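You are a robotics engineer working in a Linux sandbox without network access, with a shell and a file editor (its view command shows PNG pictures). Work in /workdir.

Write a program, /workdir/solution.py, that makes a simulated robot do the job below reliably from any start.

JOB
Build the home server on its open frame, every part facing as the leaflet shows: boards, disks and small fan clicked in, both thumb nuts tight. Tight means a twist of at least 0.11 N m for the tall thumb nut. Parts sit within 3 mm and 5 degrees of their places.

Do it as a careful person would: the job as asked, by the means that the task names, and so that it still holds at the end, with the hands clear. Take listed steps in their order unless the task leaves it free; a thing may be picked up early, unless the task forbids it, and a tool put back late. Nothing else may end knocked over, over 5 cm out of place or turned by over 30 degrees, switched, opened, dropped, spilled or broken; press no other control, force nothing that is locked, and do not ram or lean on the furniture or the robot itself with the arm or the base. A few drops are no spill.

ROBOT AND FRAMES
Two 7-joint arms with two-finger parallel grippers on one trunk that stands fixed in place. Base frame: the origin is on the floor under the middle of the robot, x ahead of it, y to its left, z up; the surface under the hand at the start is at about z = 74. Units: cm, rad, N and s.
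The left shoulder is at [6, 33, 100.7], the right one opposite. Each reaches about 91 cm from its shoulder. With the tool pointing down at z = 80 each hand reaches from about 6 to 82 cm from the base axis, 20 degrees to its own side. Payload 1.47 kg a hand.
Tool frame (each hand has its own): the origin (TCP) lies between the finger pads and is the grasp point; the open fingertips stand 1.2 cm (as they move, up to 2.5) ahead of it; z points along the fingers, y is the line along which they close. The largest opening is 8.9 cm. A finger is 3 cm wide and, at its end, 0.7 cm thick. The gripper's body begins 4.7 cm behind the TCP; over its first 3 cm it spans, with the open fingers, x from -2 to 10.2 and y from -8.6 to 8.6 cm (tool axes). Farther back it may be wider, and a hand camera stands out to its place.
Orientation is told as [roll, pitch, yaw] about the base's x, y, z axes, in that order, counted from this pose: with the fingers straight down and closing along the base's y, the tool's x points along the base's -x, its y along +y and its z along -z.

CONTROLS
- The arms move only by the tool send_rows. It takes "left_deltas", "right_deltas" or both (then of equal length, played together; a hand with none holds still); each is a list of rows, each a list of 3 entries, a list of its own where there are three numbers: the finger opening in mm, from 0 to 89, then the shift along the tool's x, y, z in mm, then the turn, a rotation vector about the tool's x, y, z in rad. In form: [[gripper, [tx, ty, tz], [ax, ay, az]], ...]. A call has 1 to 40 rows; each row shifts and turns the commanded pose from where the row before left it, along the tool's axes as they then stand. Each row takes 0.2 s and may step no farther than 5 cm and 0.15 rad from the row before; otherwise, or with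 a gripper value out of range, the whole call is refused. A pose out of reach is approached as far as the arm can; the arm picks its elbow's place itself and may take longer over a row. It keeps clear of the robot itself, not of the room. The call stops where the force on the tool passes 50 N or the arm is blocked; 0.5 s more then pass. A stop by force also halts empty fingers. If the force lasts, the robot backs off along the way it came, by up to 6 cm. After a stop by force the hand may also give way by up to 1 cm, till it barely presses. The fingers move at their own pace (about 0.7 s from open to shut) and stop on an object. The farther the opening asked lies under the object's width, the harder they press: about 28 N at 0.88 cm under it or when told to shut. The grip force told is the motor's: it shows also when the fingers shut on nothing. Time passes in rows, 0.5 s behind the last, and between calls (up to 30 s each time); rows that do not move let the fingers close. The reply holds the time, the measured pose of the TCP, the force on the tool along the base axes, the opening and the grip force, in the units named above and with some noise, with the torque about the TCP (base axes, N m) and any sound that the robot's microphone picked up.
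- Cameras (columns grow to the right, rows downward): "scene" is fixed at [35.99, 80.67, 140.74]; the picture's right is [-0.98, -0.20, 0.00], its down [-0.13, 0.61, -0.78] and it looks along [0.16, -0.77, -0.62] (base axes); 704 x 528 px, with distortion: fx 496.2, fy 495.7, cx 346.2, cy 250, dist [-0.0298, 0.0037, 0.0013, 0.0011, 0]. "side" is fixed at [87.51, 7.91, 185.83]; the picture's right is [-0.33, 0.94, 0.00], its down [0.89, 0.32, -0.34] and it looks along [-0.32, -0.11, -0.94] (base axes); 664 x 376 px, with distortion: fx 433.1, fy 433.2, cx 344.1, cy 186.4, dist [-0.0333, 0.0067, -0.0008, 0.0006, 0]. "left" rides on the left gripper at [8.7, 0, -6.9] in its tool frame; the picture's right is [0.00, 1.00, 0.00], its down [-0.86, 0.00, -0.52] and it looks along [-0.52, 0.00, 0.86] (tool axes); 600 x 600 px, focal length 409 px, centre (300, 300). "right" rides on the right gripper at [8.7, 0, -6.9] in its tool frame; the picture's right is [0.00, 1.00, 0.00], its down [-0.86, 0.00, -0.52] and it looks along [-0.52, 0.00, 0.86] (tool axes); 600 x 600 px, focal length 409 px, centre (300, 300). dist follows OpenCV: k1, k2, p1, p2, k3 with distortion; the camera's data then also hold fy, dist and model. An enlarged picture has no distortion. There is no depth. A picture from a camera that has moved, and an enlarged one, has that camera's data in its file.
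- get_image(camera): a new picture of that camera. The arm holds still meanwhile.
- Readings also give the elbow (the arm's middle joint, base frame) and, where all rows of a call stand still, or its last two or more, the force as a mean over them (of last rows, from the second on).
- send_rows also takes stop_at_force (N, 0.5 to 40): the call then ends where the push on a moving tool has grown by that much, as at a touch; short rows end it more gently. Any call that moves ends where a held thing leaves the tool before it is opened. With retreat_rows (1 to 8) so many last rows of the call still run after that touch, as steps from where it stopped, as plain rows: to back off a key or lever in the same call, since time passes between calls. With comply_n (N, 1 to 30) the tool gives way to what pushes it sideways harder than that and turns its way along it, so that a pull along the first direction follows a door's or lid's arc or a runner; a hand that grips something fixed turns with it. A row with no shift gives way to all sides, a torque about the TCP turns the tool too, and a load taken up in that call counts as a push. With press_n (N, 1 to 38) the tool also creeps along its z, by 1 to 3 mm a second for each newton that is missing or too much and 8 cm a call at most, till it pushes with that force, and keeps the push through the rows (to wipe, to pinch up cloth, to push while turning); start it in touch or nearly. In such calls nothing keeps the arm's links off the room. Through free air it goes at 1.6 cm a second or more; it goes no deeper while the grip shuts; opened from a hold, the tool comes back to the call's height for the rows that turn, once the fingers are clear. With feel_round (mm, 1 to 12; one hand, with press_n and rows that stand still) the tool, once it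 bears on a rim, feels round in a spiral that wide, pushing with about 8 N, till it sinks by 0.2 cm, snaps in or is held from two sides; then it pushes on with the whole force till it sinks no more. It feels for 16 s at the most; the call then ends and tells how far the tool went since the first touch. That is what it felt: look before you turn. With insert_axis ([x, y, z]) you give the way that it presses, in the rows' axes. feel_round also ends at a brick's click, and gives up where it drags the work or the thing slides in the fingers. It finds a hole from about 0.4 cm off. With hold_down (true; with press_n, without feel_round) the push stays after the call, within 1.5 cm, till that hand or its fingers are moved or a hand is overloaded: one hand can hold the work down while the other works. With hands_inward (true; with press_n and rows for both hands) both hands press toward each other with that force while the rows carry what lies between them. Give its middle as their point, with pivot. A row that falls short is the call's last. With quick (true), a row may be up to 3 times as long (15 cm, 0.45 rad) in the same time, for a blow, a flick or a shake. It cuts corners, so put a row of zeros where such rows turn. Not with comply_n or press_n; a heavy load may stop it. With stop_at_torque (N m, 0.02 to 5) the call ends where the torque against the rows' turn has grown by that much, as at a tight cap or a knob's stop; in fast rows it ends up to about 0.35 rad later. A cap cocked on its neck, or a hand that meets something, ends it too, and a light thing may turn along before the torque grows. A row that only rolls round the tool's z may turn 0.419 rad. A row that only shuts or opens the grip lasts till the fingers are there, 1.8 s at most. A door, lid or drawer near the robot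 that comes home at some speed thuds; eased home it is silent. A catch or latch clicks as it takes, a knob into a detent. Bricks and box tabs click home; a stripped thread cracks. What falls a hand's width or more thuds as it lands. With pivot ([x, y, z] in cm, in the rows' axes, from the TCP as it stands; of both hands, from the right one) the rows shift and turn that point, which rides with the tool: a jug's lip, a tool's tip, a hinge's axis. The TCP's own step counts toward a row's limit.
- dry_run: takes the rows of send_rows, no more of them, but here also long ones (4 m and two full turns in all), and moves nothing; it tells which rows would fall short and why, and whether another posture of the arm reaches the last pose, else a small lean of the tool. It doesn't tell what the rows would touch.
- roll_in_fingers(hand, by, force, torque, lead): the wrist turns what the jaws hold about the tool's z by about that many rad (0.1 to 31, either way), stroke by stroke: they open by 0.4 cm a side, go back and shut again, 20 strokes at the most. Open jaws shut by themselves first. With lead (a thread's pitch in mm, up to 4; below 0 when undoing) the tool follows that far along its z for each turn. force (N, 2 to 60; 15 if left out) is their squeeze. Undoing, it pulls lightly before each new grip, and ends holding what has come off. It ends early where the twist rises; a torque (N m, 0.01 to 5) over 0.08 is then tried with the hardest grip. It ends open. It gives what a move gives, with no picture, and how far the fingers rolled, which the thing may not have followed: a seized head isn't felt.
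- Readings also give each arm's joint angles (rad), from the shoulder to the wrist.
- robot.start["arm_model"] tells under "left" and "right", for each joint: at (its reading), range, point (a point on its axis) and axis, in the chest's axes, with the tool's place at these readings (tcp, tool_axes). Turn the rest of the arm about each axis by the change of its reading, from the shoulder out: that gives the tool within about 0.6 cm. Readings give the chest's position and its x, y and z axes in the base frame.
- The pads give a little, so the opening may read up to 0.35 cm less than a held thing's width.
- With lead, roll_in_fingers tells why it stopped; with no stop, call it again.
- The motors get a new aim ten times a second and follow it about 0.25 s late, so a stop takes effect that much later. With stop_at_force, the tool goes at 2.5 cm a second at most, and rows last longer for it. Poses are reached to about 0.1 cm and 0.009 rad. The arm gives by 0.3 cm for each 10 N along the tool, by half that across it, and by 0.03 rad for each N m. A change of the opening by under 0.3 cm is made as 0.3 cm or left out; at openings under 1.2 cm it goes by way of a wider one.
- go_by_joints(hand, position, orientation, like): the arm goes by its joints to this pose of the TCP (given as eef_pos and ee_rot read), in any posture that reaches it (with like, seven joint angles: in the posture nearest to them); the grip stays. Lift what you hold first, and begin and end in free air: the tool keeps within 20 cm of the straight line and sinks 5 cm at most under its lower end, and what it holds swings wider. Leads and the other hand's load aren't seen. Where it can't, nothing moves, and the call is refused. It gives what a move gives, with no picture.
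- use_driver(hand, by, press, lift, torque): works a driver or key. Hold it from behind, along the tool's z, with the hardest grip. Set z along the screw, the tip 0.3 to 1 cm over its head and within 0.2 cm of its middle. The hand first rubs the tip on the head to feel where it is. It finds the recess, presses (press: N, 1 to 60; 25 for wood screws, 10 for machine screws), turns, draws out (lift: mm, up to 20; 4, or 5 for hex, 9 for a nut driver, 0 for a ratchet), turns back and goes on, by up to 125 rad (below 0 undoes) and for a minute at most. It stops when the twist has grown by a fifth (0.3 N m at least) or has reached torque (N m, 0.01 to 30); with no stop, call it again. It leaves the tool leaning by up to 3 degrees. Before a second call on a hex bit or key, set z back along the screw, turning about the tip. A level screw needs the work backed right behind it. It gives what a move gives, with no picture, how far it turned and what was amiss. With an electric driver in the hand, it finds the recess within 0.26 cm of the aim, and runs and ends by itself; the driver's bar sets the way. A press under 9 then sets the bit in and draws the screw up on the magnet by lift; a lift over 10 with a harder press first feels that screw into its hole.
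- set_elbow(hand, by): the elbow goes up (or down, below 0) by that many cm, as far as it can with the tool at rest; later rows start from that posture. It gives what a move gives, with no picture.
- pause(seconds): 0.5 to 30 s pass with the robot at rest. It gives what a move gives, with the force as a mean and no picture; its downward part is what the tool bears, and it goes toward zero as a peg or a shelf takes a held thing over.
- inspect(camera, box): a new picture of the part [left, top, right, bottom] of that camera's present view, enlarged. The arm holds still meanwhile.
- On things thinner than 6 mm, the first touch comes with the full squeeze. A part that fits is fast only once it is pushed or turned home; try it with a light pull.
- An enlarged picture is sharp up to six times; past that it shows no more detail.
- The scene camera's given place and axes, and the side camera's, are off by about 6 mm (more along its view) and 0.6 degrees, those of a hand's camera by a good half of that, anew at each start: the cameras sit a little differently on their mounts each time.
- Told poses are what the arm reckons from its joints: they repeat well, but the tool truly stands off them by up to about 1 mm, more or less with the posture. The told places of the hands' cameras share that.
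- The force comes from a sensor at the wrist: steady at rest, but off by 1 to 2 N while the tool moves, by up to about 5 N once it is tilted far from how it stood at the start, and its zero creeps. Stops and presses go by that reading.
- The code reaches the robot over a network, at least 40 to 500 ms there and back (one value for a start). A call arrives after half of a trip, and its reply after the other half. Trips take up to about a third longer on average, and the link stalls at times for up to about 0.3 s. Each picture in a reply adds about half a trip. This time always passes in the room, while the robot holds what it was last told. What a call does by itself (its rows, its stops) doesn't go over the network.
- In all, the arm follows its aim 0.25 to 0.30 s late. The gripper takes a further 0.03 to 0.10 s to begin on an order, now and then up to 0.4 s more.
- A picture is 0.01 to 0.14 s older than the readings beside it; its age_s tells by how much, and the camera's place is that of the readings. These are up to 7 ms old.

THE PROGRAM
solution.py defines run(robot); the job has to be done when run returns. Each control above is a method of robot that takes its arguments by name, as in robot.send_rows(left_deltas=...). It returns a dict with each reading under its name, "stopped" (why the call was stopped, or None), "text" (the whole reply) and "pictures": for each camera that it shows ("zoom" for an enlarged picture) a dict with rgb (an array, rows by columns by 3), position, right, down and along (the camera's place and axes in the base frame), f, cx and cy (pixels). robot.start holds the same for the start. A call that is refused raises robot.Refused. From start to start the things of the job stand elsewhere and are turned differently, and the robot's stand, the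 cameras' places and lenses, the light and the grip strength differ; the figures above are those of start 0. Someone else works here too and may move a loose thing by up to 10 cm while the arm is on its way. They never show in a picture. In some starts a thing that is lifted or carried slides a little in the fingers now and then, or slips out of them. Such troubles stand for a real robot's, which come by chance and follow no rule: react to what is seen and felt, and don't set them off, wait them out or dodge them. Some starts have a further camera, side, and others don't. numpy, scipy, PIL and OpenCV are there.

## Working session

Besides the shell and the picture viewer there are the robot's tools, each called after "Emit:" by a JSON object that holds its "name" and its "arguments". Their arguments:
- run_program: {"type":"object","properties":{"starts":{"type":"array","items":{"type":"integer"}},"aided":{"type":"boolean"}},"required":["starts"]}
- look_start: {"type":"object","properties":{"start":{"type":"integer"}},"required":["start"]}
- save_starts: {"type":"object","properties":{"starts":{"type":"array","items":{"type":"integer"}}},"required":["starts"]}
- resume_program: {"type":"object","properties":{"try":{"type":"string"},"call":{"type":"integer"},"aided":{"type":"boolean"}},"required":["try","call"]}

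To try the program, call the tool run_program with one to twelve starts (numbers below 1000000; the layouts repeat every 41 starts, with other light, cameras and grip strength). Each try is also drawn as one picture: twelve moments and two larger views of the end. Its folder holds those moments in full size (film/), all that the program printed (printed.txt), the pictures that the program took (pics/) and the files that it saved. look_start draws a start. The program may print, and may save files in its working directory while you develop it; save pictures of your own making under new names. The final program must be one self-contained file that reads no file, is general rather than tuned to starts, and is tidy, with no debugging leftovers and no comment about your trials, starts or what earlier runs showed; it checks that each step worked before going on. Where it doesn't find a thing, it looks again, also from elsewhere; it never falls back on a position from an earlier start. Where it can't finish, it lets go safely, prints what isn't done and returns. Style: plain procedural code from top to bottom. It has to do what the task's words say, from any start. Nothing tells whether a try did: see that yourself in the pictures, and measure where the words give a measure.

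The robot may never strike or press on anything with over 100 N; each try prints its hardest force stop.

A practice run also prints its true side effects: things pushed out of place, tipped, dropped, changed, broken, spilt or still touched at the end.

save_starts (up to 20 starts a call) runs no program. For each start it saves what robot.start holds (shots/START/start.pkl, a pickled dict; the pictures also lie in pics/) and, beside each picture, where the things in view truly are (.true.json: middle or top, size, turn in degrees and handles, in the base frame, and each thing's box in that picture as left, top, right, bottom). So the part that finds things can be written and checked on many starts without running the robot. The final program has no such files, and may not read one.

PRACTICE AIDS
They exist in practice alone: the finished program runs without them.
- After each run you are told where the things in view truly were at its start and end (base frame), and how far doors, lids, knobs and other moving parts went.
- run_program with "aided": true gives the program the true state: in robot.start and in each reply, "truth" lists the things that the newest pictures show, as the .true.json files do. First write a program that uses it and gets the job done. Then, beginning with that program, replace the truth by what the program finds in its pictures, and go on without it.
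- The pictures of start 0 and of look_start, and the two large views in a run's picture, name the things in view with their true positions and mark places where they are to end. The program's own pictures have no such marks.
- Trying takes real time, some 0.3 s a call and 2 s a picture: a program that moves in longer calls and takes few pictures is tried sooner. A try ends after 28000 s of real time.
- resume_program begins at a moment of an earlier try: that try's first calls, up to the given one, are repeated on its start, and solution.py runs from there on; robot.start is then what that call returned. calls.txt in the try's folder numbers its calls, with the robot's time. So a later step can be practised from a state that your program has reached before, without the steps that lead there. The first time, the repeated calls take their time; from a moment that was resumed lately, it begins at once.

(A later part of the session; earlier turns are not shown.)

```bash
cd /workdir && cat src/80_survey* src/85_handling*
```

```text
# ---------------------------------------------------------------- taking stock

# Each hand's views of its half of the table: target (x, y), heading, slant (degrees) and distance.
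SURVEY = [((44, 26), 180, 10, 46), ((64, 10), 180, 10, 48), ((80, 36), 170, 2, 47), ((58, 50), 130, 22, 48),
          ((56, 50), 40, 32, 54), ((58, 10), 0, 28, 52)]
ASIDES = (0, 0.4, -0.4, 0.8, -0.8)
LEVEL, UNEVEN = [1, 1, 1e-4, 1e-5, 1e-5, 0.15], [1.5, 1.5, 0.5, 0.1, 0.1, 0.15]
FOUND, SURE = 0.3, 0.65

# The loose things in the order in which they are searched for, and how each is laid out: turn and height of its foot.
STOCK = ['board', 'holder', 'memory', 'memory', 'disk', 'disk', 'power supply', 'large fan', 'large fan', 'cooler',
         'small fan', 'card', 'processor', 'nut', 'nut']
LAID_OUT = {'board': [(UPRIGHT, 0.7)], 'memory': [(UPRIGHT, 0.6)], 'disk': [(UPRIGHT, 0.6)], 'processor': [(UPRIGHT, 1.0)],
            'card': [(ON_FACE, -0.2), (ON_BACK, -0.2), (UPRIGHT, 0.6)], 'nut': [(ON_FACE, 0), (UPRIGHT, 0)]}
THIN = ('memory', 'disk')
IN_HOLDER = {'memory': [shift(-8.4, 0, 0.6), shift(-4.2, 0, 0.6)], 'disk': [shift(4.2, 0, 0.6), shift(8.4, 0, 0.6)],
             'card': [shift(0, 0, 0.6) @ turn(0, 0, way * np.pi / 2) for way in (1, -1)]}


def set_bounds(job, front, right, left):
    """The table, and the walls that may stand close to its ends."""
    job['table'] = (front, right, left)
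    solids = [box('unknown', (front, 200), (right, left), (0, TABLE)),
              box('unknown', (-50, 200), (right - 50, right - 9), (0, 250)),
              box('unknown', (-50, 200), (left + 9, left + 50), (0, 250))]
    job['bounds'] = [thing('room', own_shape=shape(each)) for each in solids]
    for hand in HANDS:
        job[hand]['model']['walls'] = (right - 9, left + 9)


def begin(robot):
    job = dict(robot=robot, now={}, things=[], clicks=0, grips={kind: grips_on(kind) for kind in GRIP_PLACES},
               frame=thing('frame'), loose=[thing(kind) for kind in STOCK])
    for hand in HANDS:
        job[hand] = dict(model=arm_model(robot.start, hand), held=None, asked=OPEN, mount=np.eye(4), shunned=[])
    take_in(job, robot.start)
    for hand in HANDS:
        told = robot.start['pictures'][hand]
        job[hand].update(camera=inverse(tool(job, hand)) @ camera_pose(told),
                         lens=dict(f=told['f'], centre=np.array([told['cx'], told['cy']])))
    set_bounds(job, 25, -50, 65)
    return job


def survey_views(job, aside=0.0):
    """Pictures of the whole table from high up, with the headings turned aside by this angle."""
    views = []
    for hand, side in zip(HANDS, (1, -1)):
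        poses = np.array([aimed(job, hand, (x, side * y, TABLE), distance, side * np.radians(heading) + aside, np.radians(slant))
                          for (x, y), heading, slant, distance in SURVEY])
        joints, reached = postures(job[hand]['model'], poses)
        usable = reached & (np.abs(joints[:, 2]) < 1.0) & (room_for(job, hand, poses, job['bounds']) > 1.5)
        views += pictures_from(job, hand, poses[usable])
    return views


def views_round(job, hand, target, distance):
    """Pictures of one place from about four sides."""
    toward = (job[hand]['model']['points'][0] - target) * [1, 1, 0]
    places = vantages(job, hand, target + unit(toward) * max(np.linalg.norm(toward) - 56, 0), distance)
    poses = sorted(places.values(), key=lambda T: postures(job[hand]['model'], [T])[0][0, 6])
    return pictures_from(job, hand, poses[1::max(len(poses) // 4, 1)])


def nearer_hand(job, point):
    return min(HANDS, key=lambda hand: np.linalg.norm(job[hand]['model']['points'][0] - point))


def toward_shoulder(job, point):
    """The level way from a point to the nearer shoulder."""
    return (job[nearer_hand(job, point)]['model']['points'][0] - point) * [1, 1, 0]


def table_area(job):
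    front, right, left = job['table']
    return np.arange(front - 6, front + 66, CELL), np.arange(right - 3, left + 3, CELL)


def find_table(job, views):
    area = np.arange(10, 115, CELL), np.arange(-90, 100, CELL)
    bare = evidence(views, area, TABLE, 0) > 0.4
    rows, columns = np.flatnonzero(bare.sum(1) > 60), np.flatnonzero(bare.sum(0) > 40)
    if len(rows) and len(columns):
        set_bounds(job, area[0][rows[0]], *area[1][columns[[0, -1]]])


def find_leaflet(job, views):
    """The leaflet's stand is in the arms' way, so it joins the bounds."""
    (rows, columns), foot, spread = table_area(job), thing('leaflet foot'), [2, 2, 0.4, 0.02, 0.02, 0.15]
    rough = guesses(views, (rows[90:], columns[60:-60]), foot, resting('leaflet foot', turn(-0.53, 0, 0), TABLE + 0.5),
                    np.arange(-126, -50, 4))
    score, T = best_match(foot, [T for _, T in rough], views, job['things'], spread)
    if score > FOUND:
        leaflet = thing('leaflet', T)
        fit(leaflet, views, job['things'], spread, reaches=(2.0, 1.2, 0.7))
        leaflet['shape'] = SHAPES['leaflet stand']
        job['bounds'].append(leaflet)
        job['things'].append(leaflet)


def rough_poses(job, item, views, rests):
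    """Where a thing seems to be, if it rests in one of these ways (turn and height of its foot) or in the holder."""
    kind = item['kind']
    rough = sum((guesses(views, table_area(job), item, resting(kind, R, TABLE + foot)) for R, foot in rests), [])
    rough = [T for _, T in sorted(rough, key=lambda guess: -guess[0])[:min(3 + len(rests), 24)]]
    return rough + [holder['T'] @ T for holder in job['things'] if holder['kind'] == 'holder' for T in IN_HOLDER.get(kind, [])]


def accept(job, item, views, score, T):
    """Adds a thing to the known ones if the views show it well enough at this pose."""
    note('found' if score > FOUND else 'MISSED', item['kind'], round(score, 2), told_pose(copy_at(item, T)), item['uneven']) #D
    if score > FOUND:
        put_at(item, T)
        job['things'] += group_of(item)
        for view in views:
            explain(view, item)


def locate(job, item, views, poses):
    """Fits a thing from these rough poses. The holder's ends are told apart by what stands in it."""
    score, T = best_match(item, poses, views, job['things'], UNEVEN if item['uneven'] else LEVEL)
    if item['kind'] == 'holder':
        T = max(T, T @ turn(0, 0, np.pi),
                key=lambda way: sum(agreement(thing(kind, way @ slot), views) for kind in THIN for slot in IN_HOLDER[kind]))
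    accept(job, item, views, score, T)


def locate_fallen(job, item, views):
    """Searches for a part that may lie on any side, on top of other things, leaning on them or in its seat."""
    kind, things, before = item['kind'], job['things'], item['T']
    rests = LAID_OUT.get(kind, []) + list(itertools.product(RESTS.get(kind, ALL_SIDES), (0, PLATE, 1.8, 3.5, 6.0)))
    slants = itertools.product([turn(0, 0.7, 0), turn(0, 2.4, 0)] if kind in THIN else [], (PLATE, 3.0))
    touching = clearance(item['shape'], before, things + job['bounds'][:1])[0] < 0.2
    poses = [before if touching else settled(item, before, things), job['frame']['T'] @ item['seat']]
    poses += rough_poses(job, item, views, rests + list(slants))
    level = best_match(item, [T for T in poses if np.abs(T[2, :3]).max() > 0.999], views, things, LEVEL)
    askew = best_match(item, poses, views, things, UNEVEN)
    if max(level[0], askew[0]) < SURE:
        places = [before] + [place @ resting(kind) for place in strange_places(views, table_area(job), things)]
        askew = best_match(item, sum((tumbled(item, T, things, 2.0) for T in places), [askew[1]]), views, things, UNEVEN)
        for angle in (0.6, 0.3):
            note('   round', round(askew[0], 2), told_pose(copy_at(item, askew[1]))) #D
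            askew = best_match(item, [askew[1]] + tumbled(item, askew[1], things, angle), views, things, UNEVEN)
    margin = 0.06 * (difference(level[1], askew[1])[0] < 5)
    item['uneven'] = kind in ('board', 'card') or bool(askew[0] > level[0] + margin)
    alike = [best_match(item, [T], views, things, UNEVEN if item['uneven'] else LEVEL)
             for T in look_alikes(item, (askew if item['uneven'] else level)[1])]
    note('   level %.2f askew %.2f' % (level[0], askew[0]), np.round([each[0] for each in alike], 2)) #D
    accept(job, item, views, *max(alike, key=lambda each: each[0] - np.dot(difference(each[1], before), (0.002, 0.008))))


def find_things(job, views, items, suspect=None):
    """Finds these things anew: where they were, else anywhere on the table, else wherever they may have fallen.
    Those that were known and do not show this time are still kept clear of."""
    known = [item for item in without(items, suspect) if among(item, job['things'])]
    job['things'] = without(job['things'], *sum(map(group_of, items), []))
    for view in views:
        study(view, job['things'])
        discount_room(view, job['table'])
    job['bare'] = evidence(views, table_area(job), TABLE, 0) > 0.3
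    for item in known:
        locate(job, item, views, [item['T']])
    for item in without(items, suspect, *job['things']):
        locate(job, item, views, rough_poses(job, item, views, LAID_OUT.get(item['kind'], [(UPRIGHT, 0)])))
    job['things'] += sum(map(group_of, without(known, *job['things'])), [])
    if suspect:
        locate_fallen(job, suspect, views)


def look_again(job, suspect=None, aside=0.0):
    """Surveys the table anew, and looks closely round the place where a suspect part was last."""
    views = survey_views(job, aside)
    if suspect and suspect['T'][2, 3] > TABLE - 10:
        place = np.r_[middle_of(suspect)[:2], TABLE + 2]
        job['things'] = without(job['things'], suspect)
        views += views_round(job, nearer_hand(job, place), place, 30)
    keep_views(job, views, suspect) #D
    find_things(job, views, [job['frame']] + job['loose'], suspect)


def take_stock(job):
    """Finds the table, the frame and all parts, and calibrates the hand cameras on the frame."""
    for hand in HANDS:
        move(job, hand, pose(job[hand]['model']['points'][0] * [1, 1.2, 1] + [33, 0, 6], tool(job, hand)[:3, :3]), step=4.5)
    views, frame = [], job['frame']
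    for aside in ASIDES:
        if not among(frame, job['things']):
            views += survey_views(job, aside)
            for view in views:
                study(view, [])
            find_table(job, views)
            find_things(job, views, [frame])
    if not among(frame, job['things']):
        raise Trouble('the frame is not to be seen')
    find_leaflet(job, views)
    for hand in HANDS[::-1]:
        own = [view for view in views if view['hand'] == hand]
        calibrate(job, hand, frame, own + views_round(job, hand, middle_of(frame), 24))
        note('mount', hand, job[hand]['mount'][:3, 3], rotation_vector(job[hand]['mount']) * 1000, told_pose(frame)) #D
    keep_views(job, views, None) #D
    find_things(job, views, job['loose'])


# ---------------------------------------------------------------- picking up and putting down

HELD_FAST, SLID = [0.15, 0.05, 0.03, 0.005, 0.008, 0.008], [0.5, 0.05, 0.6, 0.01, 0.15, 0.01]
AT_REST = {False: [0.7, 0.7, 0.01, 0.006, 0.006, 0.12], True: [0.7, 0.7, 0.1, 0.015, 0.015, 0.12]}
SEEN = 0.45


def level_nut(item):
    """Turns a lying nut about its own axis till its y points up, as its grips are laid out that way."""
    if item['kind'] == 'nut' and abs(item['T'][2, 2]) < 0.7:
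        item['T'] = item['T'] @ turn(0, 0, -np.arctan2(item['T'][2, 0], item['T'][2, 1]))


def look_closely(job, hand, item, spread):
    """Fits a thing anew from where the hand is."""
    view, before = picture(job, hand, corners_of(item), 2.5), item['T']
    tries = []
    for x, y in [(0, 0), (0.7, 0), (-0.7, 0), (0, 0.7), (0, -0.7)]:
        put_at(item, shift(x, y, 0) @ before)
        tries.append((fit(item, [view], job['things'], spread) - 0.1 * bool(tries), item['T']))
        if tries[-1][0] > 0.7:
            break
    share, T = max(tries, key=lambda each: each[0])
    put_at(item, T) #D
    note('see', item['kind'], round(share, 2), item['seen'], len(tries), told_pose(item), 'moved', told_change(before, item['T'])) #D
    snap(job, 'see ' + item['kind'], view, [item]) #D
    put_at(item, T if share >= SEEN else before)
    if share < SEEN:
        raise Trouble('the %s is not where it was' % item['kind'])


def look_in_hand(job, hand, view, *side_views):
    """Finds how the held part sits in the fingers, where it may have slid."""
    item, here = job[hand]['held'], tool(job, hand)
    before, others = item['T'], without(job['things'], item)
    fit(item, [view], others, HELD_FAST, here, (0.4, 0.2, 0.12, 0.1))
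    note('in hand', item['kind'], item['seen'], told_change(inverse(here) @ before, inverse(here) @ item['T']), opening_of(job, hand)) #D
    tries = [(fit(copy_at(item, item['T']), [view, *side_views], others, np.divide(HELD_FAST, 3), here, (0.1,)) + 0.06, item['T'])]
    for drop in (0, 0.8, 1.6) if side_views else (0,):
        slid = copy_at(item, backed(here, -drop) @ inverse(here) @ before)
        share = fit(slid, [view, *side_views], others, SLID, here, (1.2, 0.8, 0.4, 0.2, 0.12, 0.1))
        note('   two', round(tries[0][0] - .06, 2), round(share, 2), slid['seen'], told_change(inverse(here) @ item['T'], inverse(here) @ slid['T'])) if not drop or share > tries[0][0] else 0 #D
        if share > SEEN and np.abs(corners_of(slid) - corners_of(item)).max() > 0.15:
            tries.append((share, slid['T']))
    item['T'] = max(tries, key=lambda each: each[0])[1]
    if item['T'] is not tries[0][1]: note('  SLID', told_change(inverse(here) @ before, inverse(here) @ item['T'])) #D
    job[hand]['in hand'] = inverse(here) @ item['T']


def trim(job, hand, goal):
    """Takes out what a move has left between the tool and its goal."""
    for _ in range(2):
        distance, angle = difference(tool(job, hand), goal)
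        if distance + 6 * angle > 0.09:
            move(job, hand, goal, step=0.5, stop_at_force=8)


def take_hold(job, hand, item, grip, *approach):
    """Brings the open fingers round a part and shuts them, which centres it between the pads."""
    goal, held = item['T'] @ grip['T'], as_held(grip)
    if not move(job, hand, *approach, goal, step=0.4, stop_at_force=6)['stopped']:
        trim(job, hand, goal)
    elif difference(tool(job, hand), goal)[0] < 0.35:
        move(job, hand, raised(tool(job, hand), 0.06))
        put_at(item, raised(item['T'], tool(job, hand)[2, 3] - goal[2, 3]))
    else:
        shun(job, hand, goal, 'the fingers touched something on their way to the %s' % item['kind'])
    width = set_fingers(job, hand, max(held['width'] - 1.5, 0))
    note('grip', item['kind'], grip['width'], width) #D
    if not 0.9 * held['width'] - 0.3 < width < grip['width'] + 0.3:
        shun(job, hand, goal, 'the fingers did not shut properly on the %s' % item['kind'])
    error = inverse(tool(job, hand)) @ item['T'] @ grip['T']
    in_hand = shift(error[0, 3], 0, error[2, 3]) @ turn(0, rotation_vector(error)[1], 0) @ inverse(held['T'])
    job[hand].update({'held': item, 'in hand': in_hand, 'width': min(width, held['width'] + 0.1)})


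def grasp(job, hand, item, grip):
    """Comes down over a resting thing, looks at it and takes hold of it."""
    if not among(item, job['things']):
        raise Trouble('the %s is not to be seen' % item['kind'])
    travel(job, hand, hover_over(item['T'] @ grip['T']))
    look_closely(job, hand, item, AT_REST[item['uneven']])
    level_nut(item)
    item['taken from'] = item['T']
    set_fingers(job, hand, loose(grip['width']))
    take_hold(job, hand, item, grip, backed(item['T'] @ grip['T'], 3.5))


def pick_up(job, hand, item, grip):
    grasp(job, hand, item, grip)
    if as_held(grip) is grip:
        view = picture(job, hand, corners_of(item))
        look_in_hand(job, hand, view)
        snap(job, 'hold ' + item['kind'], view, [item]) #D
    else:
        toward = -tool(job, hand)[:3, 2] * [1, 1, 0]
        move(job, hand, pose(8.0 * toward) @ tool(job, hand), step=0.4, stop_at_force=15)
        note('tipped', opening_of(job, hand), force_on(job, hand)) #D
    here = tool(job, hand)
    play(job, hand, steps_between(here, raised(here, 2.5), 0.4) + steps_between(raised(here, 2.5), raised(here, 7.0), 1.2))


def bring(job, hand, T):
    """Carries the held part to this pose in free air."""
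    travel(job, hand, T @ inverse(job[hand]['in hand']))


def open_up(job, hand):
    job[hand]['held'] = None
    set_fingers(job, hand, loose(job[hand]['width'] + 0.1))


def withdraw(job, hand):
    """Draws the hand back to where it can look at what it has left."""
    here = tool(job, hand)
    play(job, hand, steps_between(here, backed(here, 3.0), 0.6) + steps_between(backed(here, 3.0), hover_over(here), 1.5))


def put_down(job, hand, T):
    item = job[hand]['held']
    bring(job, hand, raised(T, 3.0))
    look_in_hand(job, hand, picture(job, hand, corners_of(item)))
    goal = T @ inverse(job[hand]['in hand'])
    if not move(job, hand, raised(goal, 2.5), raised(goal, 0.6), step=0.5, stop_at_force=5)['stopped']:
        move(job, hand, raised(goal, -1.0), step=0.1, stop_at_force=3)
    note('down', item['kind'], told_change(T, item['T']), force_on(job, hand)) #D
    open_up(job, hand)
    withdraw(job, hand)
    item.update(T=raised(item['T'], T[2, 3] - item['T'][2, 3]), uneven=False)


def hand_over(job, giver, T, grip):
    """The other hand takes the held part in mid-air, with this grip."""
    item, taker = job[giver]['held'], other_hand(giver)
    bring(job, giver, T)
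    look_in_hand(job, giver, picture(job, giver, corners_of(item)))
    go(job, taker, item['T'] @ grip['T'] @ shift(0, 0, -12))
    set_fingers(job, taker, loose(grip['width']))
    for back in (8, 4.5):
        move(job, taker, item['T'] @ grip['T'] @ shift(0, 0, -back), step=0.5, stop_at_force=5)
        look_closely(job, taker, item, [0.3, 0.3, 0.3, 0.03, 0.03, 0.03])
        job[giver]['in hand'] = inverse(tool(job, giver)) @ item['T']
    take_hold(job, taker, item, grip, item['T'] @ grip['T'] @ shift(0, 0, -3.5))
    open_up(job, giver)
    move(job, giver, tool(job, giver) @ shift(0, 0, -10), step=1.0)


def free_hands(job):
    """Draws both hands out of where they are, and puts down what they hold."""
    for hand in sorted(HANDS, key=lambda each: bool(job[each]['held'])):
        item = job[hand]['held']
        if not item and opening_of(job, hand) > job[hand]['asked'] + 0.2:
            set_fingers(job, hand, loose(opening_of(job, hand)))
        if room_for(job, hand, [tool(job, hand)], obstacles(job, hand))[0] < 2.0:
            withdraw(job, hand)
        if item:
            places = [item['taken from']] + spots(job, item, [UPRIGHT] + RESTS.get(item['kind'], ALL_SIDES[1:]))
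            grip = dict(T=inverse(job[hand]['in hand']), width=job[hand]['width'])
            legs = carries(job, item, {hand: ([grip], np.zeros(1))}, places, 3.0 * (np.arange(len(places)) > 0))[1]
            put_down(job, hand, legs[0][2] if legs else places[0])
```

```bash
cd /workdir && cat src/87_fitting* src/90_run*
```

```text
# ---------------------------------------------------------------- fitting a part in

NUT_TORQUE = 0.16
UPRIGHT_REACH = 70.0
HARDEST_PUSH, SAG = 42.0, 0.42


def look_at_server(job, view, seat):
    frame = job['frame']
    before = frame['T']
    share = fit(frame, [view], job['things'], [0.3, 0.3, 1e-4, 1e-5, 1e-5, 0.02], before @ seat, (0.6, 0.3, 0.15, 0.1))
    note('server', round(share, 2), frame['seen'], told_change(before @ seat, frame['T'] @ seat)) #D
    if share < SEEN:
        put_at(frame, before)
        if frame['seen'] >= 30:
            raise Trouble('the frame is not where it was')


def side_view(job, hand):
    """The parked hand's picture of what this hand holds, set right by the server that shows in it."""
    frame = job['frame']
    view, twin = picture(job, other_hand(hand), corners_of(job[hand]['held']), 7.0), copy_at(frame, frame['T'])
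    share = fit(twin, [view], without(job['things'], *group_of(frame)), [0.3] * 3 + [1e-5] * 3, reaches=(0.6, 0.3, 0.15, 0.1))
    note('side', round(share, 2), twin['seen'], told_change(frame['T'], twin['T'])) #D
    if share > SEEN:
        view['T'] = frame['T'] @ inverse(twin['T']) @ view['T']
    return view


def check_facing(item, view):
    """A part with a yellow mark must not show it in another of the places where it could be."""
    form, eye = item['shape'], view['T'][:3, 3]

    def yellowness(T, spot):
        column, row = np.clip(project(view, apply(T, spot))[0], 3, PICTURE_SIZE - 4).astype(int)
        patch = view['log'][row - 3:row + 4, column - 3:column + 4].mean((0, 1))
        return opponent(patch)[1] * (unit(eye - apply(T, spot)) @ T[:3, 2] > 0.2)

    for spot in ((form['low'] + form['high']) / 2)[form['material'] == MATERIALS.index('yellow')]:
        note('facing', round(yellowness(item['T'], spot), 2), np.round([yellowness(T, spot) for T in look_alikes(item, item['T'])], 2)) #D
        if max(yellowness(T, spot) for T in look_alikes(item, item['T'])) > max(yellowness(item['T'], spot), 0) + 0.45:
            raise Trouble('the %s faces the wrong way' % item['kind'])


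def look_at_seat(job, hand, seat):
    """Finds the server and the held part in the same picture."""
    item = job[hand]['held']
    view = picture(job, hand, np.vstack([corners_of(item), apply(job['frame']['T'] @ seat, corners(item['shape']))]), 4.0)
    look_at_server(job, view, seat)
    side = side_view(job, hand)
    look_in_hand(job, hand, view, side)
    check_facing(item, view)
    STATE['calls'] -= 1; snap(job, 'seat ' + item['kind'], view, [item] + group_of(job['frame'])); STATE['calls'] += 1 #D
    snap(job, 'side ' + item['kind'], side, [item] + group_of(job['frame'])) #D


def press(job, hand, force, **options):
    """Pushes straight down with this force."""
    here = tool(job, hand)
    return play(job, hand, [here] * 4, press_n=force, insert_axis=list(-here[2, :3]), **options)


def lower_in(job, hand, step, seat):
    """Lines the held part up over its seat and lowers it into it, feeling for the way in if it meets a rim."""
    item, frame, slide = job[hand]['held'], job['frame'], step['slide']

    def over(height):
        return raised(frame['T'] @ seat, height) @ inverse(job[hand]['in hand'])

    def height():
        return (middle_of(item) - apply(frame['T'] @ seat, item['shape']['middle']))[2]

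    def told(name): note(name, told_change(np.eye(4), inverse(frame['T'] @ seat) @ item['T']), force_on(job, hand), job['clicks']) #D
    bring(job, hand, raised(frame['T'] @ seat, slide + 3.0))
    for _ in range(3):
        look_at_seat(job, hand, seat)
        move(job, hand, over(slide + 2.0), over(slide + 0.5), step=0.5, stop_at_force=6)
        look_at_seat(job, hand, seat)
        trim(job, hand, over(slide + 0.5))
        move(job, hand, over(-0.6), step=0.12, stop_at_force=5)
        told('touch') #D
        if height() > max(step['rim'], slide - 0.3) or item['kind'] == 'processor' and height() > step['rim']:
            press(job, hand, 8, feel_round=4)
            told('felt') #D
        for _ in range(0 if item['kind'] == 'nut' else 4):
            before = height()
            press(job, hand, 10, comply_n=2)
            told('pushed') #D
            if before - height() < 0.1 or job['clicks']:
                break
        if height() < step['rim'] + 0.08 or job['clicks']:
            return
        move(job, hand, raised(tool(job, hand), slide + 1.0), over(slide + 3.0), step=0.5, stop_at_force=20)
    raise Trouble('the %s does not go into its place' % item['kind'])


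def pressing_poses(point, closings):
    """Tool poses in which the shut fingers bear on a point from above, as they close along one of these lines."""
    poses = []
    for closing, way, lean in itertools.product(closings, [1, -1], np.radians([0, -15, 15, -30, 30, -45, 45])):
        edge = np.sign(lean) * FINGER_HALF * np.cos(lean) * (1 - abs(lean) / 0.78) * np.cross(way * closing, -UP)
        poses.append(shift(*edge) @ tool_at_tip(point, way * closing, -UP, lean, 0))
    return np.array(poses)


def bear_down(job, hand):
    """Pushes down, harder step by step, till a click is heard. Under load the arm sags away from its shoulder,
    so it aims as much toward it, and each step takes out the drift and the side force that are left."""
    start, zero, sent = tool(job, hand)[:3, 3], force_on(job, hand), np.zeros(3)
    way = SAG * unit((job[hand]['model']['points'][0] - start) * [1, 1, 0]) - UP
    for _ in range(16):
        here, felt = tool(job, hand), force_on(job, hand) - zero
        if job['clicks'] or felt[2] > HARDEST_PUSH or start[2] - here[2, 3] > 0.7:
            break
        aside = (0.7 * (start - here[:3, 3]) + 0.02 * felt) * [1, 1, 0]
        step = way * np.clip(0.025 * (HARDEST_PUSH + 4 - felt[2]), 0.15, 0.45) + aside
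        if play(job, hand, [pose(step / 2) @ here] + [pose(step) @ here] * 3)['stopped']:
            return
        sent += step
        note('pressed', tool(job, hand)[:3, 3] - start, force_on(job, hand), job['clicks']) #D
    move(job, hand, pose(-sent) @ tool(job, hand), step=0.6)


def click_in(job, hand, item, point):
    """Presses a part with the shut fingers till it is heard to click."""
    poses = pressing_poses(apply(item['T'], point), item['T'][:3, [1] if item['kind'] == 'board' else [0, 1]].T)
    costs = pose_costs(job, hand, raised(poses, 0.1), np.zeros(len(poses)), job['things'])
    if not np.isfinite(costs.min()):
        raise Trouble('the %s cannot be pressed' % item['kind'])
    goal = poses[np.argmin(costs + [0.3 * difference(T, tool(job, hand))[1] for T in poses])]
    set_fingers(job, hand, 0)
    go(job, hand, raised(goal, 2.5))
    move(job, hand, raised(goal, 0.9), step=0.5, stop_at_force=5)
    trim(job, hand, raised(goal, 0.9))
    move(job, hand, raised(goal, -0.5), step=0.15, stop_at_force=4)
    note('tip', told_change(goal, tool(job, hand)), force_on(job, hand), goal[:3, 2]) #D
    if not -0.4 < (tool(job, hand) - goal)[2, 3] < 0.55:
        raise Trouble('the %s does not sit as it should' % item['kind'])
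    bear_down(job, hand)
    withdraw(job, hand)
    if not job['clicks']:
        raise Trouble('the %s did not click' % item['kind'])


def screw_down(job, hand):
    """Turns the held nut till it is tight."""
    job[hand]['held'] = None
    for _ in range(3):
        reply = take_in(job, job['robot'].roll_in_fingers(hand=hand, by=25, force=20, torque=NUT_TORQUE, lead=1.0))
        job[hand]['asked'] = opening_of(job, hand)
        note('rolled', reply.get('fingers rolled'), reply['stopped']) #D
        if reply['stopped']:
            break
    if 'torque' not in str(reply['stopped']):
        raise Trouble('the nut did not come tight')


def check_seat(job, hand, item, step):
    """Looks whether a part that was let go sits in its seat."""
    view = picture(job, hand, corners_of(item), 4.0)
    look_at_server(job, view, step['seat'])
    item['T'] = nearest_goal(job, item, step)
    before = item['T'] #D
    share = fit(item, [view], job['things'], [0.05, 0.05, 0.2, 0.02, 0.02, 0.02], reaches=(0.4, 0.2, 0.1))
    note('SEATED', item['kind'], round(share, 2), item['seen'], told_change(before, item['T'])) #D
    snap(job, 'in ' + item['kind'], view, [item]) #D
    if item['seen'] >= 12 and (share < SEEN or not is_seated(job, item, step)):
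        raise Trouble('the %s does not sit as it should' % item['kind'])


def slides(job, item):
    """The best few shifts by which a part may slide to where it can be gripped, with their costs."""
    others, (front, right, left) = without(job['things'], item), job['table']
    snug, found = min(clearance(item['shape'], raised(item['T'], 0.2), others)[0], 0) - 0.15, []
    for heading, length in itertools.product(np.radians(range(0, 360, 15)), (1.5, 3, 5, 8, 12)):
        step = length * np.array([np.cos(heading), np.sin(heading), 0])
        end = middle_of(item) + step
        path = [pose(share * step + 0.2 * UP) @ item['T'] for share in np.linspace(0, 1, 7)]
        if end[0] > front + 4 and right + 4 < end[1] < left - 4:
            found.append((step, 0.3 * length + 40 * max(snug - clearance(item['shape'], path, others).min(), 0)
                          + max(np.linalg.norm(toward_shoulder(job, end)) - UPRIGHT_REACH, 0) + np.random.uniform(0, 2)))
    steps, costs = zip(*sorted(found, key=lambda each: each[1])[:50])
    ends = [pose(step) @ item['T'] for step in steps]
    grips = [grip for grip in job['grips'][item['kind']] if comes_down(grip, item['T'][2, :3]) and grip['cost'] < 3]
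    gripping = np.hstack([cost_table(job, hand, item, ends, grips, 0.75) for hand in HANDS]).min(1, initial=12)
    return sorted(zip(steps, costs + gripping), key=lambda each: each[1])[:12]


def way_to_drag(job, item):
    """The hand, the pose of its shut fingers on top of a part, and the shift that best frees the part."""
    middle, others, ways = middle_of(item), without(job['things'], item), []
    top = middle + UP * (20 - cast(middle + 20 * UP, -UP[None], [item])[0][0])
    poses = pressing_poses(top, [apply(turn(0, 0, angle), [1, 0, 0]) for angle in np.radians(range(0, 180, 30))])
    for hand, (step, cost) in itertools.product(HANDS, slides(job, item)):
        costs = sum(pose_costs(job, hand, pose(share * step + 0.1 * UP) @ poses, np.zeros(len(poses)), others)
                    for share in (0, 0.5, 1))
        ways.append((cost + costs.min() / 3, [(hand, poses[costs.argmin()], step)]))
    return cheapest(*ways)[1]


def drag_free(job, item):
    """Sets the shut fingers lightly on a part that cannot be gripped, and slides it to where there is more room."""
    for hand, goal, step in way_to_drag(job, item):
        note('DRAG', hand, goal[:3, 3], step, goal[:3, 2]) #D
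        before = middle_of(item)
        travel(job, hand, hover_over(goal))
        look_closely(job, hand, item, AT_REST[item['uneven']])
        goal = pose(middle_of(item) - before) @ goal
        set_fingers(job, hand, 0)
        move(job, hand, raised(goal, 3.0), raised(goal, -0.5), step=0.2, stop_at_force=3)
        here = tool(job, hand)
        play(job, hand, [here] * 3 + steps_between(here, pose(step) @ here, 0.4), press_n=5, comply_n=9,
             insert_axis=list(-here[2, :3]))
        note('dragged', told_change(here, tool(job, hand)), force_on(job, hand)) #D
        put_at(item, pose((tool(job, hand) - here)[:3, 3] * [1, 1, 0]) @ item['T'])
        withdraw(job, hand)


def pull_frame(job, point):
    """Slides the frame a little toward the nearer arm, if that cannot reach straight down at this point."""
    frame, toward = job['frame'], toward_shoulder(job, point)
    if np.linalg.norm(toward) < UPRIGHT_REACH:
        return
    pull = unit(toward) * min(np.linalg.norm(toward) - UPRIGHT_REACH + 1.0, 4.3)
    legs = cheapest(*[(cost + abs(np.cross(frame['T'][:3, :3] @ grip['T'][:3, 3], unit(pull))[2]), [(hand, grip)])
                      for hand, takes in ways_to_take(job, frame).items() for grip, cost in zip(*takes)])[1]
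    for hand, grip in legs:
        note('PULL', hand, pull, grip['T'][:3, 3], grip['T'][:3, 2], grip['width']) #D
        grasp(job, hand, frame, grip)
        job[hand]['held'] = None
        move(job, hand, pose(pull) @ tool(job, hand), step=0.2, stop_at_force=25)
        note('pulled', force_on(job, hand)) #D
        put_at(frame, pose(pull) @ frame['T'])
        open_up(job, hand)
        withdraw(job, hand)
        look_again(job)


# ---------------------------------------------------------------- the job

ATTEMPTS = 8


def part_in_the_way(job, item):
    """A loose part that keeps the hands from this one and can be put aside, with the leg that does it."""
    parts = [each for each in without(job['loose'], item) if each['kind'] in GRIP_PLACES and among(each, job['things'])]
    for other in sorted(parts, key=lambda each: np.linalg.norm(middle_of(each) - middle_of(item)))[:4]:
        if way_aside(dict(job, things=without(job['things'], other)), item)[1]:
            level_nut(other)
            for leg in way_aside(job, other)[1]:
                return other, leg
    return None, None


def make_room(job, item):
    """For a part that cannot be gripped, puts aside what is in the way or else slides the part out."""
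    other, leg = part_in_the_way(job, item)
    if not other:
        drag_free(job, item)
        raise Trouble('there was no way to take hold of the %s' % item['kind'])
    hand, grip, T = leg
    pick_up(job, hand, other, grip)
    put_down(job, hand, T)


def fetch(job, item, step):
    """Gets a part into a hand that can fit it in. Returns that hand and the part's pose on the frame."""
    for leg in range(6):
        level_nut(item)
        goals = goals_of(job, step)
        legs = plan(job, item, goals, REGRIP * (1 + leg))
        if not legs:
            make_room(job, item)
            continue
        (hand, grip, T), *further = legs
        pick_up(job, hand, item, grip)
        for taker, grip, goal in further:
            hand_over(job, hand, T, grip)
            hand, T = taker, goal
        if among(T, goals):
            return hand, inverse(job['frame']['T']) @ T
        put_down(job, hand, T)
        if np.abs(T[2, :3]).max() < 0.99:
            look_again(job, item)
    raise Trouble('the %s cannot be brought to its place' % item['kind'])


def fit_nut(job, item, step):
    """A nut that stands on its stud already is not lifted off again."""
    pull_frame(job, goals_of(job, step)[0][:3, 3])
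    legs = plan(job, item, goals_of(job, step), np.inf) if is_seated(job, item, step, 0.7) else []
    if legs and fit_for_seat(item, legs[0][1]):
        hand, grip, _ = legs[0]
        grasp(job, hand, item, grip)
    else:
        hand, seat = fetch(job, item, step)
        lower_in(job, hand, step, seat)
    screw_down(job, hand)
    withdraw(job, hand)
    check_seat(job, hand, item, step)


def fit_part(job, item, step):
    hand, seat = fetch(job, item, step)
    lower_in(job, hand, step, seat)
    open_up(job, hand)
    withdraw(job, hand)
    item['T'] = job['frame']['T'] @ seat
    if not step['point']:
        check_seat(job, hand, item, step)
    elif not job['clicks']:
        click_in(job, hand, item, step['point'])


def mount(job, step):
    """Does one step of the leaflet. After a mishap it frees the hands, finds all things anew and begins again."""
    kind, job['clicks'] = step['kind'], 0
    for hand in HANDS:
        job[hand]['shunned'] = []
    item = max((each for each in job['loose'] if each['kind'] == kind), key=lambda each: among(each, job['things']))
    item['seat'] = step['seat']
    for attempt in range(ATTEMPTS):
        try:
            if attempt:
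                free_hands(job)
                if step['point'] and job['clicks']:
                    break
                look_again(job, item, ASIDES[(attempt - 1) % len(ASIDES)])
            if not among(item, job['things']):
                raise Trouble('the %s is not to be seen' % kind)
            if kind == 'nut':
                fit_nut(job, item, step)
            elif step['point'] or not is_seated(job, item, step):
                fit_part(job, item, step)
            break
        except (Trouble, job['robot'].Refused) as trouble:
            print('Mishap: %s.' % trouble)
            note('TROUBLE', kind, trouble) #D
    else:
        raise Trouble('the %s could not be fitted' % kind)
    item['T'] = nearest_goal(job, item, step)
    job['frame']['mounted'].append(item)
    job['loose'], job['things'] = without(job['loose'], item), without(job['things'], item) + [item]


def run(robot):
    job, steps = begin(robot), leaflet_steps()
    try:
        take_stock(job)
        while steps:
            mount(job, steps[0])
            steps.pop(0)
    except (Trouble, robot.Refused) as trouble:
        print('Stopped, as %s.' % trouble)
    try:
        free_hands(job)
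        for hand in HANDS:
            park(job, hand)
    except (Trouble, robot.Refused) as trouble:
        print('The hands are not clear, as %s.' % trouble)
    print('Not done: %s.' % ', '.join(step['kind'] for step in steps) if steps else 'The server is built.')
```

```bash
cd /workdir && cat src/50_motion* src/55_looking* src/45_clearance*
```

```text
# ---------------------------------------------------------------- moving the arms

HANDS = ('left', 'right')
OPEN = 8.9
CEILING = TABLE + 10.5
WATCHED = np.array([58.0, 5.0, TABLE + 10])


class Trouble(Exception):
    """A step did not go as it should."""


def shun(job, hand, T, why):
    """Gives up a tool pose, which the next plans are to keep away from."""
    job[hand]['shunned'].append(T)
    raise Trouble(why)


def other_hand(hand):
    return HANDS[hand == 'left']


def tool(job, hand):
    return job[hand]['tool']


def tool_is_at(job, hand, T):
    job[hand]['tool'] = T
    if job[hand]['held']:
        put_at(job[hand]['held'], T @ job[hand]['in hand'])


def joints_of(job, hand):
    return np.array(job['now'][hand + '_joint angles'])


def opening_of(job, hand):
    return job['now'][hand + '_gripper_width']


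def force_on(job, hand):
    return np.array(job['now'][hand + '_wrist_force'])


def hear(job, reply):
    heard = ' '.join(line for line in reply['text'].lower().split('\n') if line.startswith('heard'))
    job['clicks'] += 'snap' in heard or 'click' in heard
    return reply


def take_in(job, reply):
    """Notes a reply's readings and sounds, and moves held things along with the hands."""
    job['now'].update(reply)
    hear(job, reply)
    for hand in HANDS:
        axes = Rotation.from_euler('xyz', reply[hand + '_ee_rot']).as_matrix() @ TOOL_DOWN
        tool_is_at(job, hand, pose(reply[hand + '_eef_pos'], axes))
    for hand in HANDS:
        arm = job[hand]
        if arm['held'] and (opening_of(job, hand) < (arm['width'] + arm['asked']) / 2 or 'left the tool' in str(reply['stopped'])):
            kind, arm['held'] = arm['held']['kind'], None
            raise Trouble('the %s slipped out of the fingers' % kind)
    return reply


def hand_as_thing(job, hand, swell=0.0):
    return thing('hand', tool(job, hand), hand_shape(opening_of(job, hand), swell))


def obstacles(job, hand):
    """All that this hand, with what it holds, must keep clear of."""
    return without(job['things'], job[hand]['held']) + job['bounds'] + [hand_as_thing(job, other_hand(hand))]


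def room_for(job, hand, poses, things):
    """The gap between the things and the hand with its load, for each pose."""
    arm, poses = job[hand], np.asarray(poses)
    gaps = clearance(hand_shape(opening_of(job, hand)), poses, things)
    if arm['held']:
        gaps = np.minimum(gaps, clearance(arm['held']['shape'], poses @ arm['in hand'], things))
    return gaps


def steps_between(start, goal, step):
    distance, angle = difference(start, goal)
    count = int(np.ceil(max(distance / step, angle / min(0.14, 0.04 * step + 0.02), 1e-6)))
    return [blend(start, goal, (k + 1) / count) for k in range(count)]


def play(job, hand, poses, **options):
    """Sends one row for each pose, beginning where the tool is now."""
    before, rows = tool(job, hand), []
    for after in poses:
        change, before = inverse(before) @ after, after
        rows.append([10 * job[hand]['asked'], list(10 * change[:3, 3]), list(rotation_vector(change))])
    for first in range(0, len(rows), 40):
        reply = take_in(job, job['robot'].send_rows(**{hand + '_deltas': rows[first:first + 40]}, **options))
        if reply['stopped']:
            break
    return reply


def move(job, hand, *goals, step=3.0, **options):
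    """Goes straight from goal to goal, by 'step' cm in each row."""
    poses = [tool(job, hand)]
    for goal in goals:
        poses += steps_between(poses[-1], goal, step)
    return play(job, hand, poses[1:], **options)


def set_fingers(job, hand, opening):
    if abs(opening - job[hand]['asked']) > 0.05:
        job[hand]['asked'] = float(np.clip(opening, 0, OPEN))
        play(job, hand, [tool(job, hand)])
    return opening_of(job, hand)


def swing(job, hand, goal, like):
    """Goes by the joints into this posture or, where the robot refuses that, by rows along the same way."""
    angles = Rotation.from_matrix(goal[:3, :3] @ TOOL_DOWN).as_euler('xyz')
    try:
        return take_in(job, job['robot'].go_by_joints(hand=hand, position=list(goal[:3, 3]), orientation=list(angles),
                                                      like=list(like)))
    except job['robot'].Refused:
        return move(job, hand, *forward(job[hand]['model'], np.linspace(joints_of(job, hand), like, 8)[1:-1])[0], goal)


def lifted(job, hand, T, extra):
    """A pose over the given one from which the hand and its load pass over everything on the table."""
    arm = job[hand]
    points = corners(hand_shape(opening_of(job, hand)))
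    if arm['held']:
        points = np.vstack([points, apply(arm['in hand'], corners(arm['held']['shape']))])
    T = raised(T, max(CEILING + extra - apply(T, points)[:, 2].min(), 0))
    inward = unit((arm['model']['points'][0] - T[:3, 3]) * [1, 1, 0])
    options = np.array([shift(*inward * distance) @ T for distance in (0, 1, 2, 3.5, 5, 8, 12, 18, -4, -8)])
    joints, reached = postures(arm['model'], options)
    best = np.argmax(reached & (room_for(job, hand, options, job['bounds']) > 1.5))
    return options[best], joints[best]


def route(job, hand, goal):
    """Poses over the start and over the goal, and postures between them, such that the swing is clear
    and a held part stays over the table as far as it can."""
    model, here, share = job[hand]['model'], tool(job, hand), np.linspace(0, 1, 25)[:, None]
    cover = thing('cover', np.eye(4), shape(box('unknown', (job['table'][0] - 5, 200), 200, (0, CEILING - 1.5))))
    edge = min(job['table'][0] + 6, here[0, 3] - 1, goal[0, 3] - 1) if job[hand]['held'] else -np.inf
    best = (np.inf, None)
    for extra in (0, 3, 7, 12, 18):
        (leave, _), (arrive, last) = lifted(job, hand, here, extra), lifted(job, hand, goal, extra)
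        first = postures(model, [leave], joints_of(job, hand))[0][0]
        for order, (rise, fold) in enumerate([(0, 0), (0.3, 0.24), (0.6, 0.48), (0.1, -0.2), (0.25, -0.2), (0.2, -0.5)]):
            joints = first + share * (last - first) + np.sin(np.pi * share) * [0, -rise, 0, fold, 0, fold / 4, 0]
            path, points, _ = forward(model, joints)
            gaps = wall_gaps(model, points)
            cost = extra + 0.4 * order + 2 * max(edge - path[:, 0, 3].min(), 0) + min(strain(joints)[12], 5)
            if (cost < best[0] and gaps.min() > min(gaps[0], 0) - 1.0
                    and room_for(job, hand, path, obstacles(job, hand) + [cover]).min() > 0.3):
                best = cost, (leave, joints[[8, 16, 24] if rise else [12, 24] if abs(last - first)[0] > 1 else [24]], arrive)
        if best[0] < extra + 3:
            break
    return best[1] or shun(job, hand, goal, 'there is no clear way for the %s arm' % hand)


def go(job, hand, goal):
    """Brings the tool to a pose in free air: straight if it is near, else over the things on the table."""
    arm, here = job[hand], tool(job, hand)
    near = np.abs(postures(arm['model'], [goal])[0][0] - joints_of(job, hand)).max() < 0.7
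    if near and room_for(job, hand, steps_between(here, goal, 1.0), obstacles(job, hand)).min() > 1.0:
        reply = move(job, hand, goal)
    else:
        leave, joints, arrive = route(job, hand, goal)
        if difference(here, leave)[0] > 0.3:
            move(job, hand, leave)
        for T, like in zip([*forward(arm['model'], joints)[0][:-1], arrive], joints):
            reply = swing(job, hand, T, like)
            if difference(tool(job, hand), T)[0] > 3.0 and reply['stopped']:
                shun(job, hand, goal, 'the %s arm was held up (%s)' % (hand, reply['stopped']))
        if difference(arrive, goal)[0] > 0.3:
            reply = move(job, hand, goal)
    if difference(tool(job, hand), goal)[0] > 1.5:
        shun(job, hand, goal, 'the %s arm did not get through (%s)' % (hand, reply['stopped']))


def resting_place(job, hand):
    """The tool pose of a folded arm, whose camera watches the middle of the table from beside its shoulder."""
    sight = WATCHED - job[hand]['model']['points'][0] - [12, 9 if hand == 'left' else -9, 16]
    return aimed(job, hand, WATCHED, np.linalg.norm(sight), np.arctan2(sight[1], sight[0]), np.arccos(-unit(sight)[2]))


def park(job, hand):
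    """Folds an empty arm up, out of the other's way."""
    if not job[hand]['held'] and difference(tool(job, hand), resting_place(job, hand))[0] > 2:
        go(job, hand, resting_place(job, hand))
        set_fingers(job, hand, OPEN)


def travel(job, hand, goal):
    park(job, other_hand(hand))
    go(job, hand, goal)


# ---------------------------------------------------------------- looking with the hand cameras

PICTURE_SIZE = 600
CAMERA_SLANT = 0.543


def camera_pose(told):
    axes = Rotation.from_matrix(np.column_stack([told['right'], told['down'], told['along']]))
    return pose(told['position'], axes.as_matrix())


def make_view(job, told, hand):
    """A picture with its camera's pose, and the hands that may hide parts of it."""
    tool_is_at(job, hand, camera_pose(told) @ inverse(job[hand]['camera']))
    hands = [hand_as_thing(job, each, 0.3) for each in HANDS]
    return dict(T=camera_pose(told) @ job[hand]['mount'], f=told['f'], centre=np.array([told['cx'], told['cy']]),
                hand=hand, hands=hands, rgb=told['rgb'], log=np.log(told['rgb'].astype(np.float32) + 8))


def picture(job, hand, points=None, border=1.5):
    """A hand camera's picture, enlarged to show these points with a border (cm) round them."""
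    if points is None:
        return make_view(job, hear(job, job['robot'].get_image(camera=hand))['pictures'][hand], hand)
    lens = dict(job[hand]['lens'], T=tool(job, hand) @ job[hand]['camera'] @ job[hand]['mount'])
    pixels, depth = project(lens, points)
    rim = (border * lens['f'] / depth)[:, None]
    low, high = np.clip([(pixels - rim).min(0), (pixels + rim).max(0)], 0, PICTURE_SIZE)
    size = int(np.clip((high - low).max(), 110, PICTURE_SIZE))
    left, top = np.clip((low + high - size) / 2, 0, PICTURE_SIZE - size).astype(int).tolist()
    reply = hear(job, job['robot'].inspect(camera=hand, box=[left, top, left + size, top + size]))
    return make_view(job, reply['pictures']['zoom'], hand)


def pictures_from(job, hand, poses):
    """A picture from each of these tool poses that the hand can get to."""
    views = []
    for T in poses:
        try:
            travel(job, hand, T)
        except Trouble as trouble:
            print('One view is left out, as %s.' % trouble)
            continue
        take_in(job, job['robot'].pause(seconds=0.5))
        views.append(picture(job, hand))
    return views


def aimed(job, hand, target, distance, heading, slant):
    """The tool pose whose camera looks at the target, slanting from the vertical toward the heading."""
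    T = turn(0, 0, heading) @ turn(0, CAMERA_SLANT - slant, 0) @ pose(axes=TOOL_DOWN)
    return pose(target - apply(T @ job[hand]['camera'], [0, 0, distance])) @ T


def vantages(job, hand, target, distance):
    """Headings from which a hand can look at the target, with the tool pose for each."""
    found = {}
    for slant in (0.55, 0.3, 0.8, 0.05):
        headings = [heading for heading in range(0, 360, 30) if heading not in found]
        poses = [aimed(job, hand, target, distance, np.radians(heading), slant) for heading in headings]
        if poses:
            joints, reached = postures(job[hand]['model'], poses)
            reached &= (joints[:, 3] > 0.8) & (room_for(job, hand, poses, obstacles(job, hand)) > 2.5)
            found.update({heading: T for heading, T, good in zip(headings, poses, reached) if good})
    return found


def calibrate(job, hand, item, views):
    """Finds how the camera really sits on a hand, from its pictures of one thing taken from all round."""
    about, so_far = pose(middle_of(item)), np.zeros(12)
    spread = [0.35] * 3 + [0.007] * 3 + [1.5, 1.5, 1e-4, 1e-5, 1e-5, 0.1]
    for reach in (1.6, 1.2, 0.9, 0.6, 0.4, 0.3, 0.2, 0.2):
        lines = [(view, outline(view, item, job['things'])) for view in views]
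        lines = [(view, line) for view, line in lines if len(line['points']) >= 4]
        offsets, strengths = [np.vstack(part) for part in zip(*[find_edges(view, line, reach) for view, line in lines])]
        rows = np.vstack([np.hstack([-motion_rows(line, view['T']), motion_rows(line, about)]) for view, line in lines])
        grain = np.concatenate([0.6 / line['scale'] + 0.008 for _, line in lines])
        step = solve_edges(rows, offsets, strengths, grain, reach, spread, so_far)
        so_far += step
        item['T'] = pose_change(step[6:], about) @ item['T']
        change = pose_change(step[:6], np.eye(4))
        job[hand]['mount'] = job[hand]['mount'] @ change
        for view in views:
            view['T'] = view['T'] @ change


# ---------------------------------------------------------------- keeping clear of things

def box_gaps(poses, first, second):
    """The least gap between two sets of boxes (middles, halves), for poses of the first in the second."""
    axes, own = np.broadcast_to(np.eye(3), (len(poses), 3, 3)), poses[:, :3, :3].transpose(0, 2, 1)
    crossed = np.cross(axes[:, :, None], own[:, None]).reshape(-1, 9, 3)
    axes = np.concatenate([axes, own, unit(crossed + 1e-7)], 1)
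    own = axes @ poses[:, :3, :3]
    apart = (own @ first[0].T + axes @ poses[:, :3, 3:])[..., None] - (axes @ second[0].T)[:, :, None]
    reach = (np.abs(own) @ first[1].T)[..., None] + (np.abs(axes) @ second[1].T)[:, :, None]
    return (np.abs(apart) - reach).max(1).min((1, 2))


def clearance(form, poses, things, enough=3.0):
    """For each pose of a shape, its gap to the nearest of the things; below 0 they overlap."""
    poses = np.asarray(poses).reshape(-1, 4, 4)
    least = np.full(len(poses), enough)
    for item in things:
        local, pair = inverse(item['T']) @ poses, (form, item['shape'])
        rough = box_gaps(local, *[(each['middle'][None], each['half'][None]) for each in pair])
        near = np.flatnonzero((rough < least) & (least > -0.3))
        boxes = [((each['high'] + each['low']) / 2, (each['high'] - each['low']) / 2) for each in pair]
        for some in np.array_split(near, len(near) // 200 + 1) if len(near) else []:
            least[some] = np.minimum(least[some], box_gaps(local[some], *boxes))
    return least


def corners(form):
    """The corners of all of a shape's boxes."""
    ends = np.array(np.meshgrid([0, 1], [0, 1], [0, 1])).reshape(3, -1).T
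    return np.where(ends[:, None], form['high'], form['low']).reshape(-1, 3)
```

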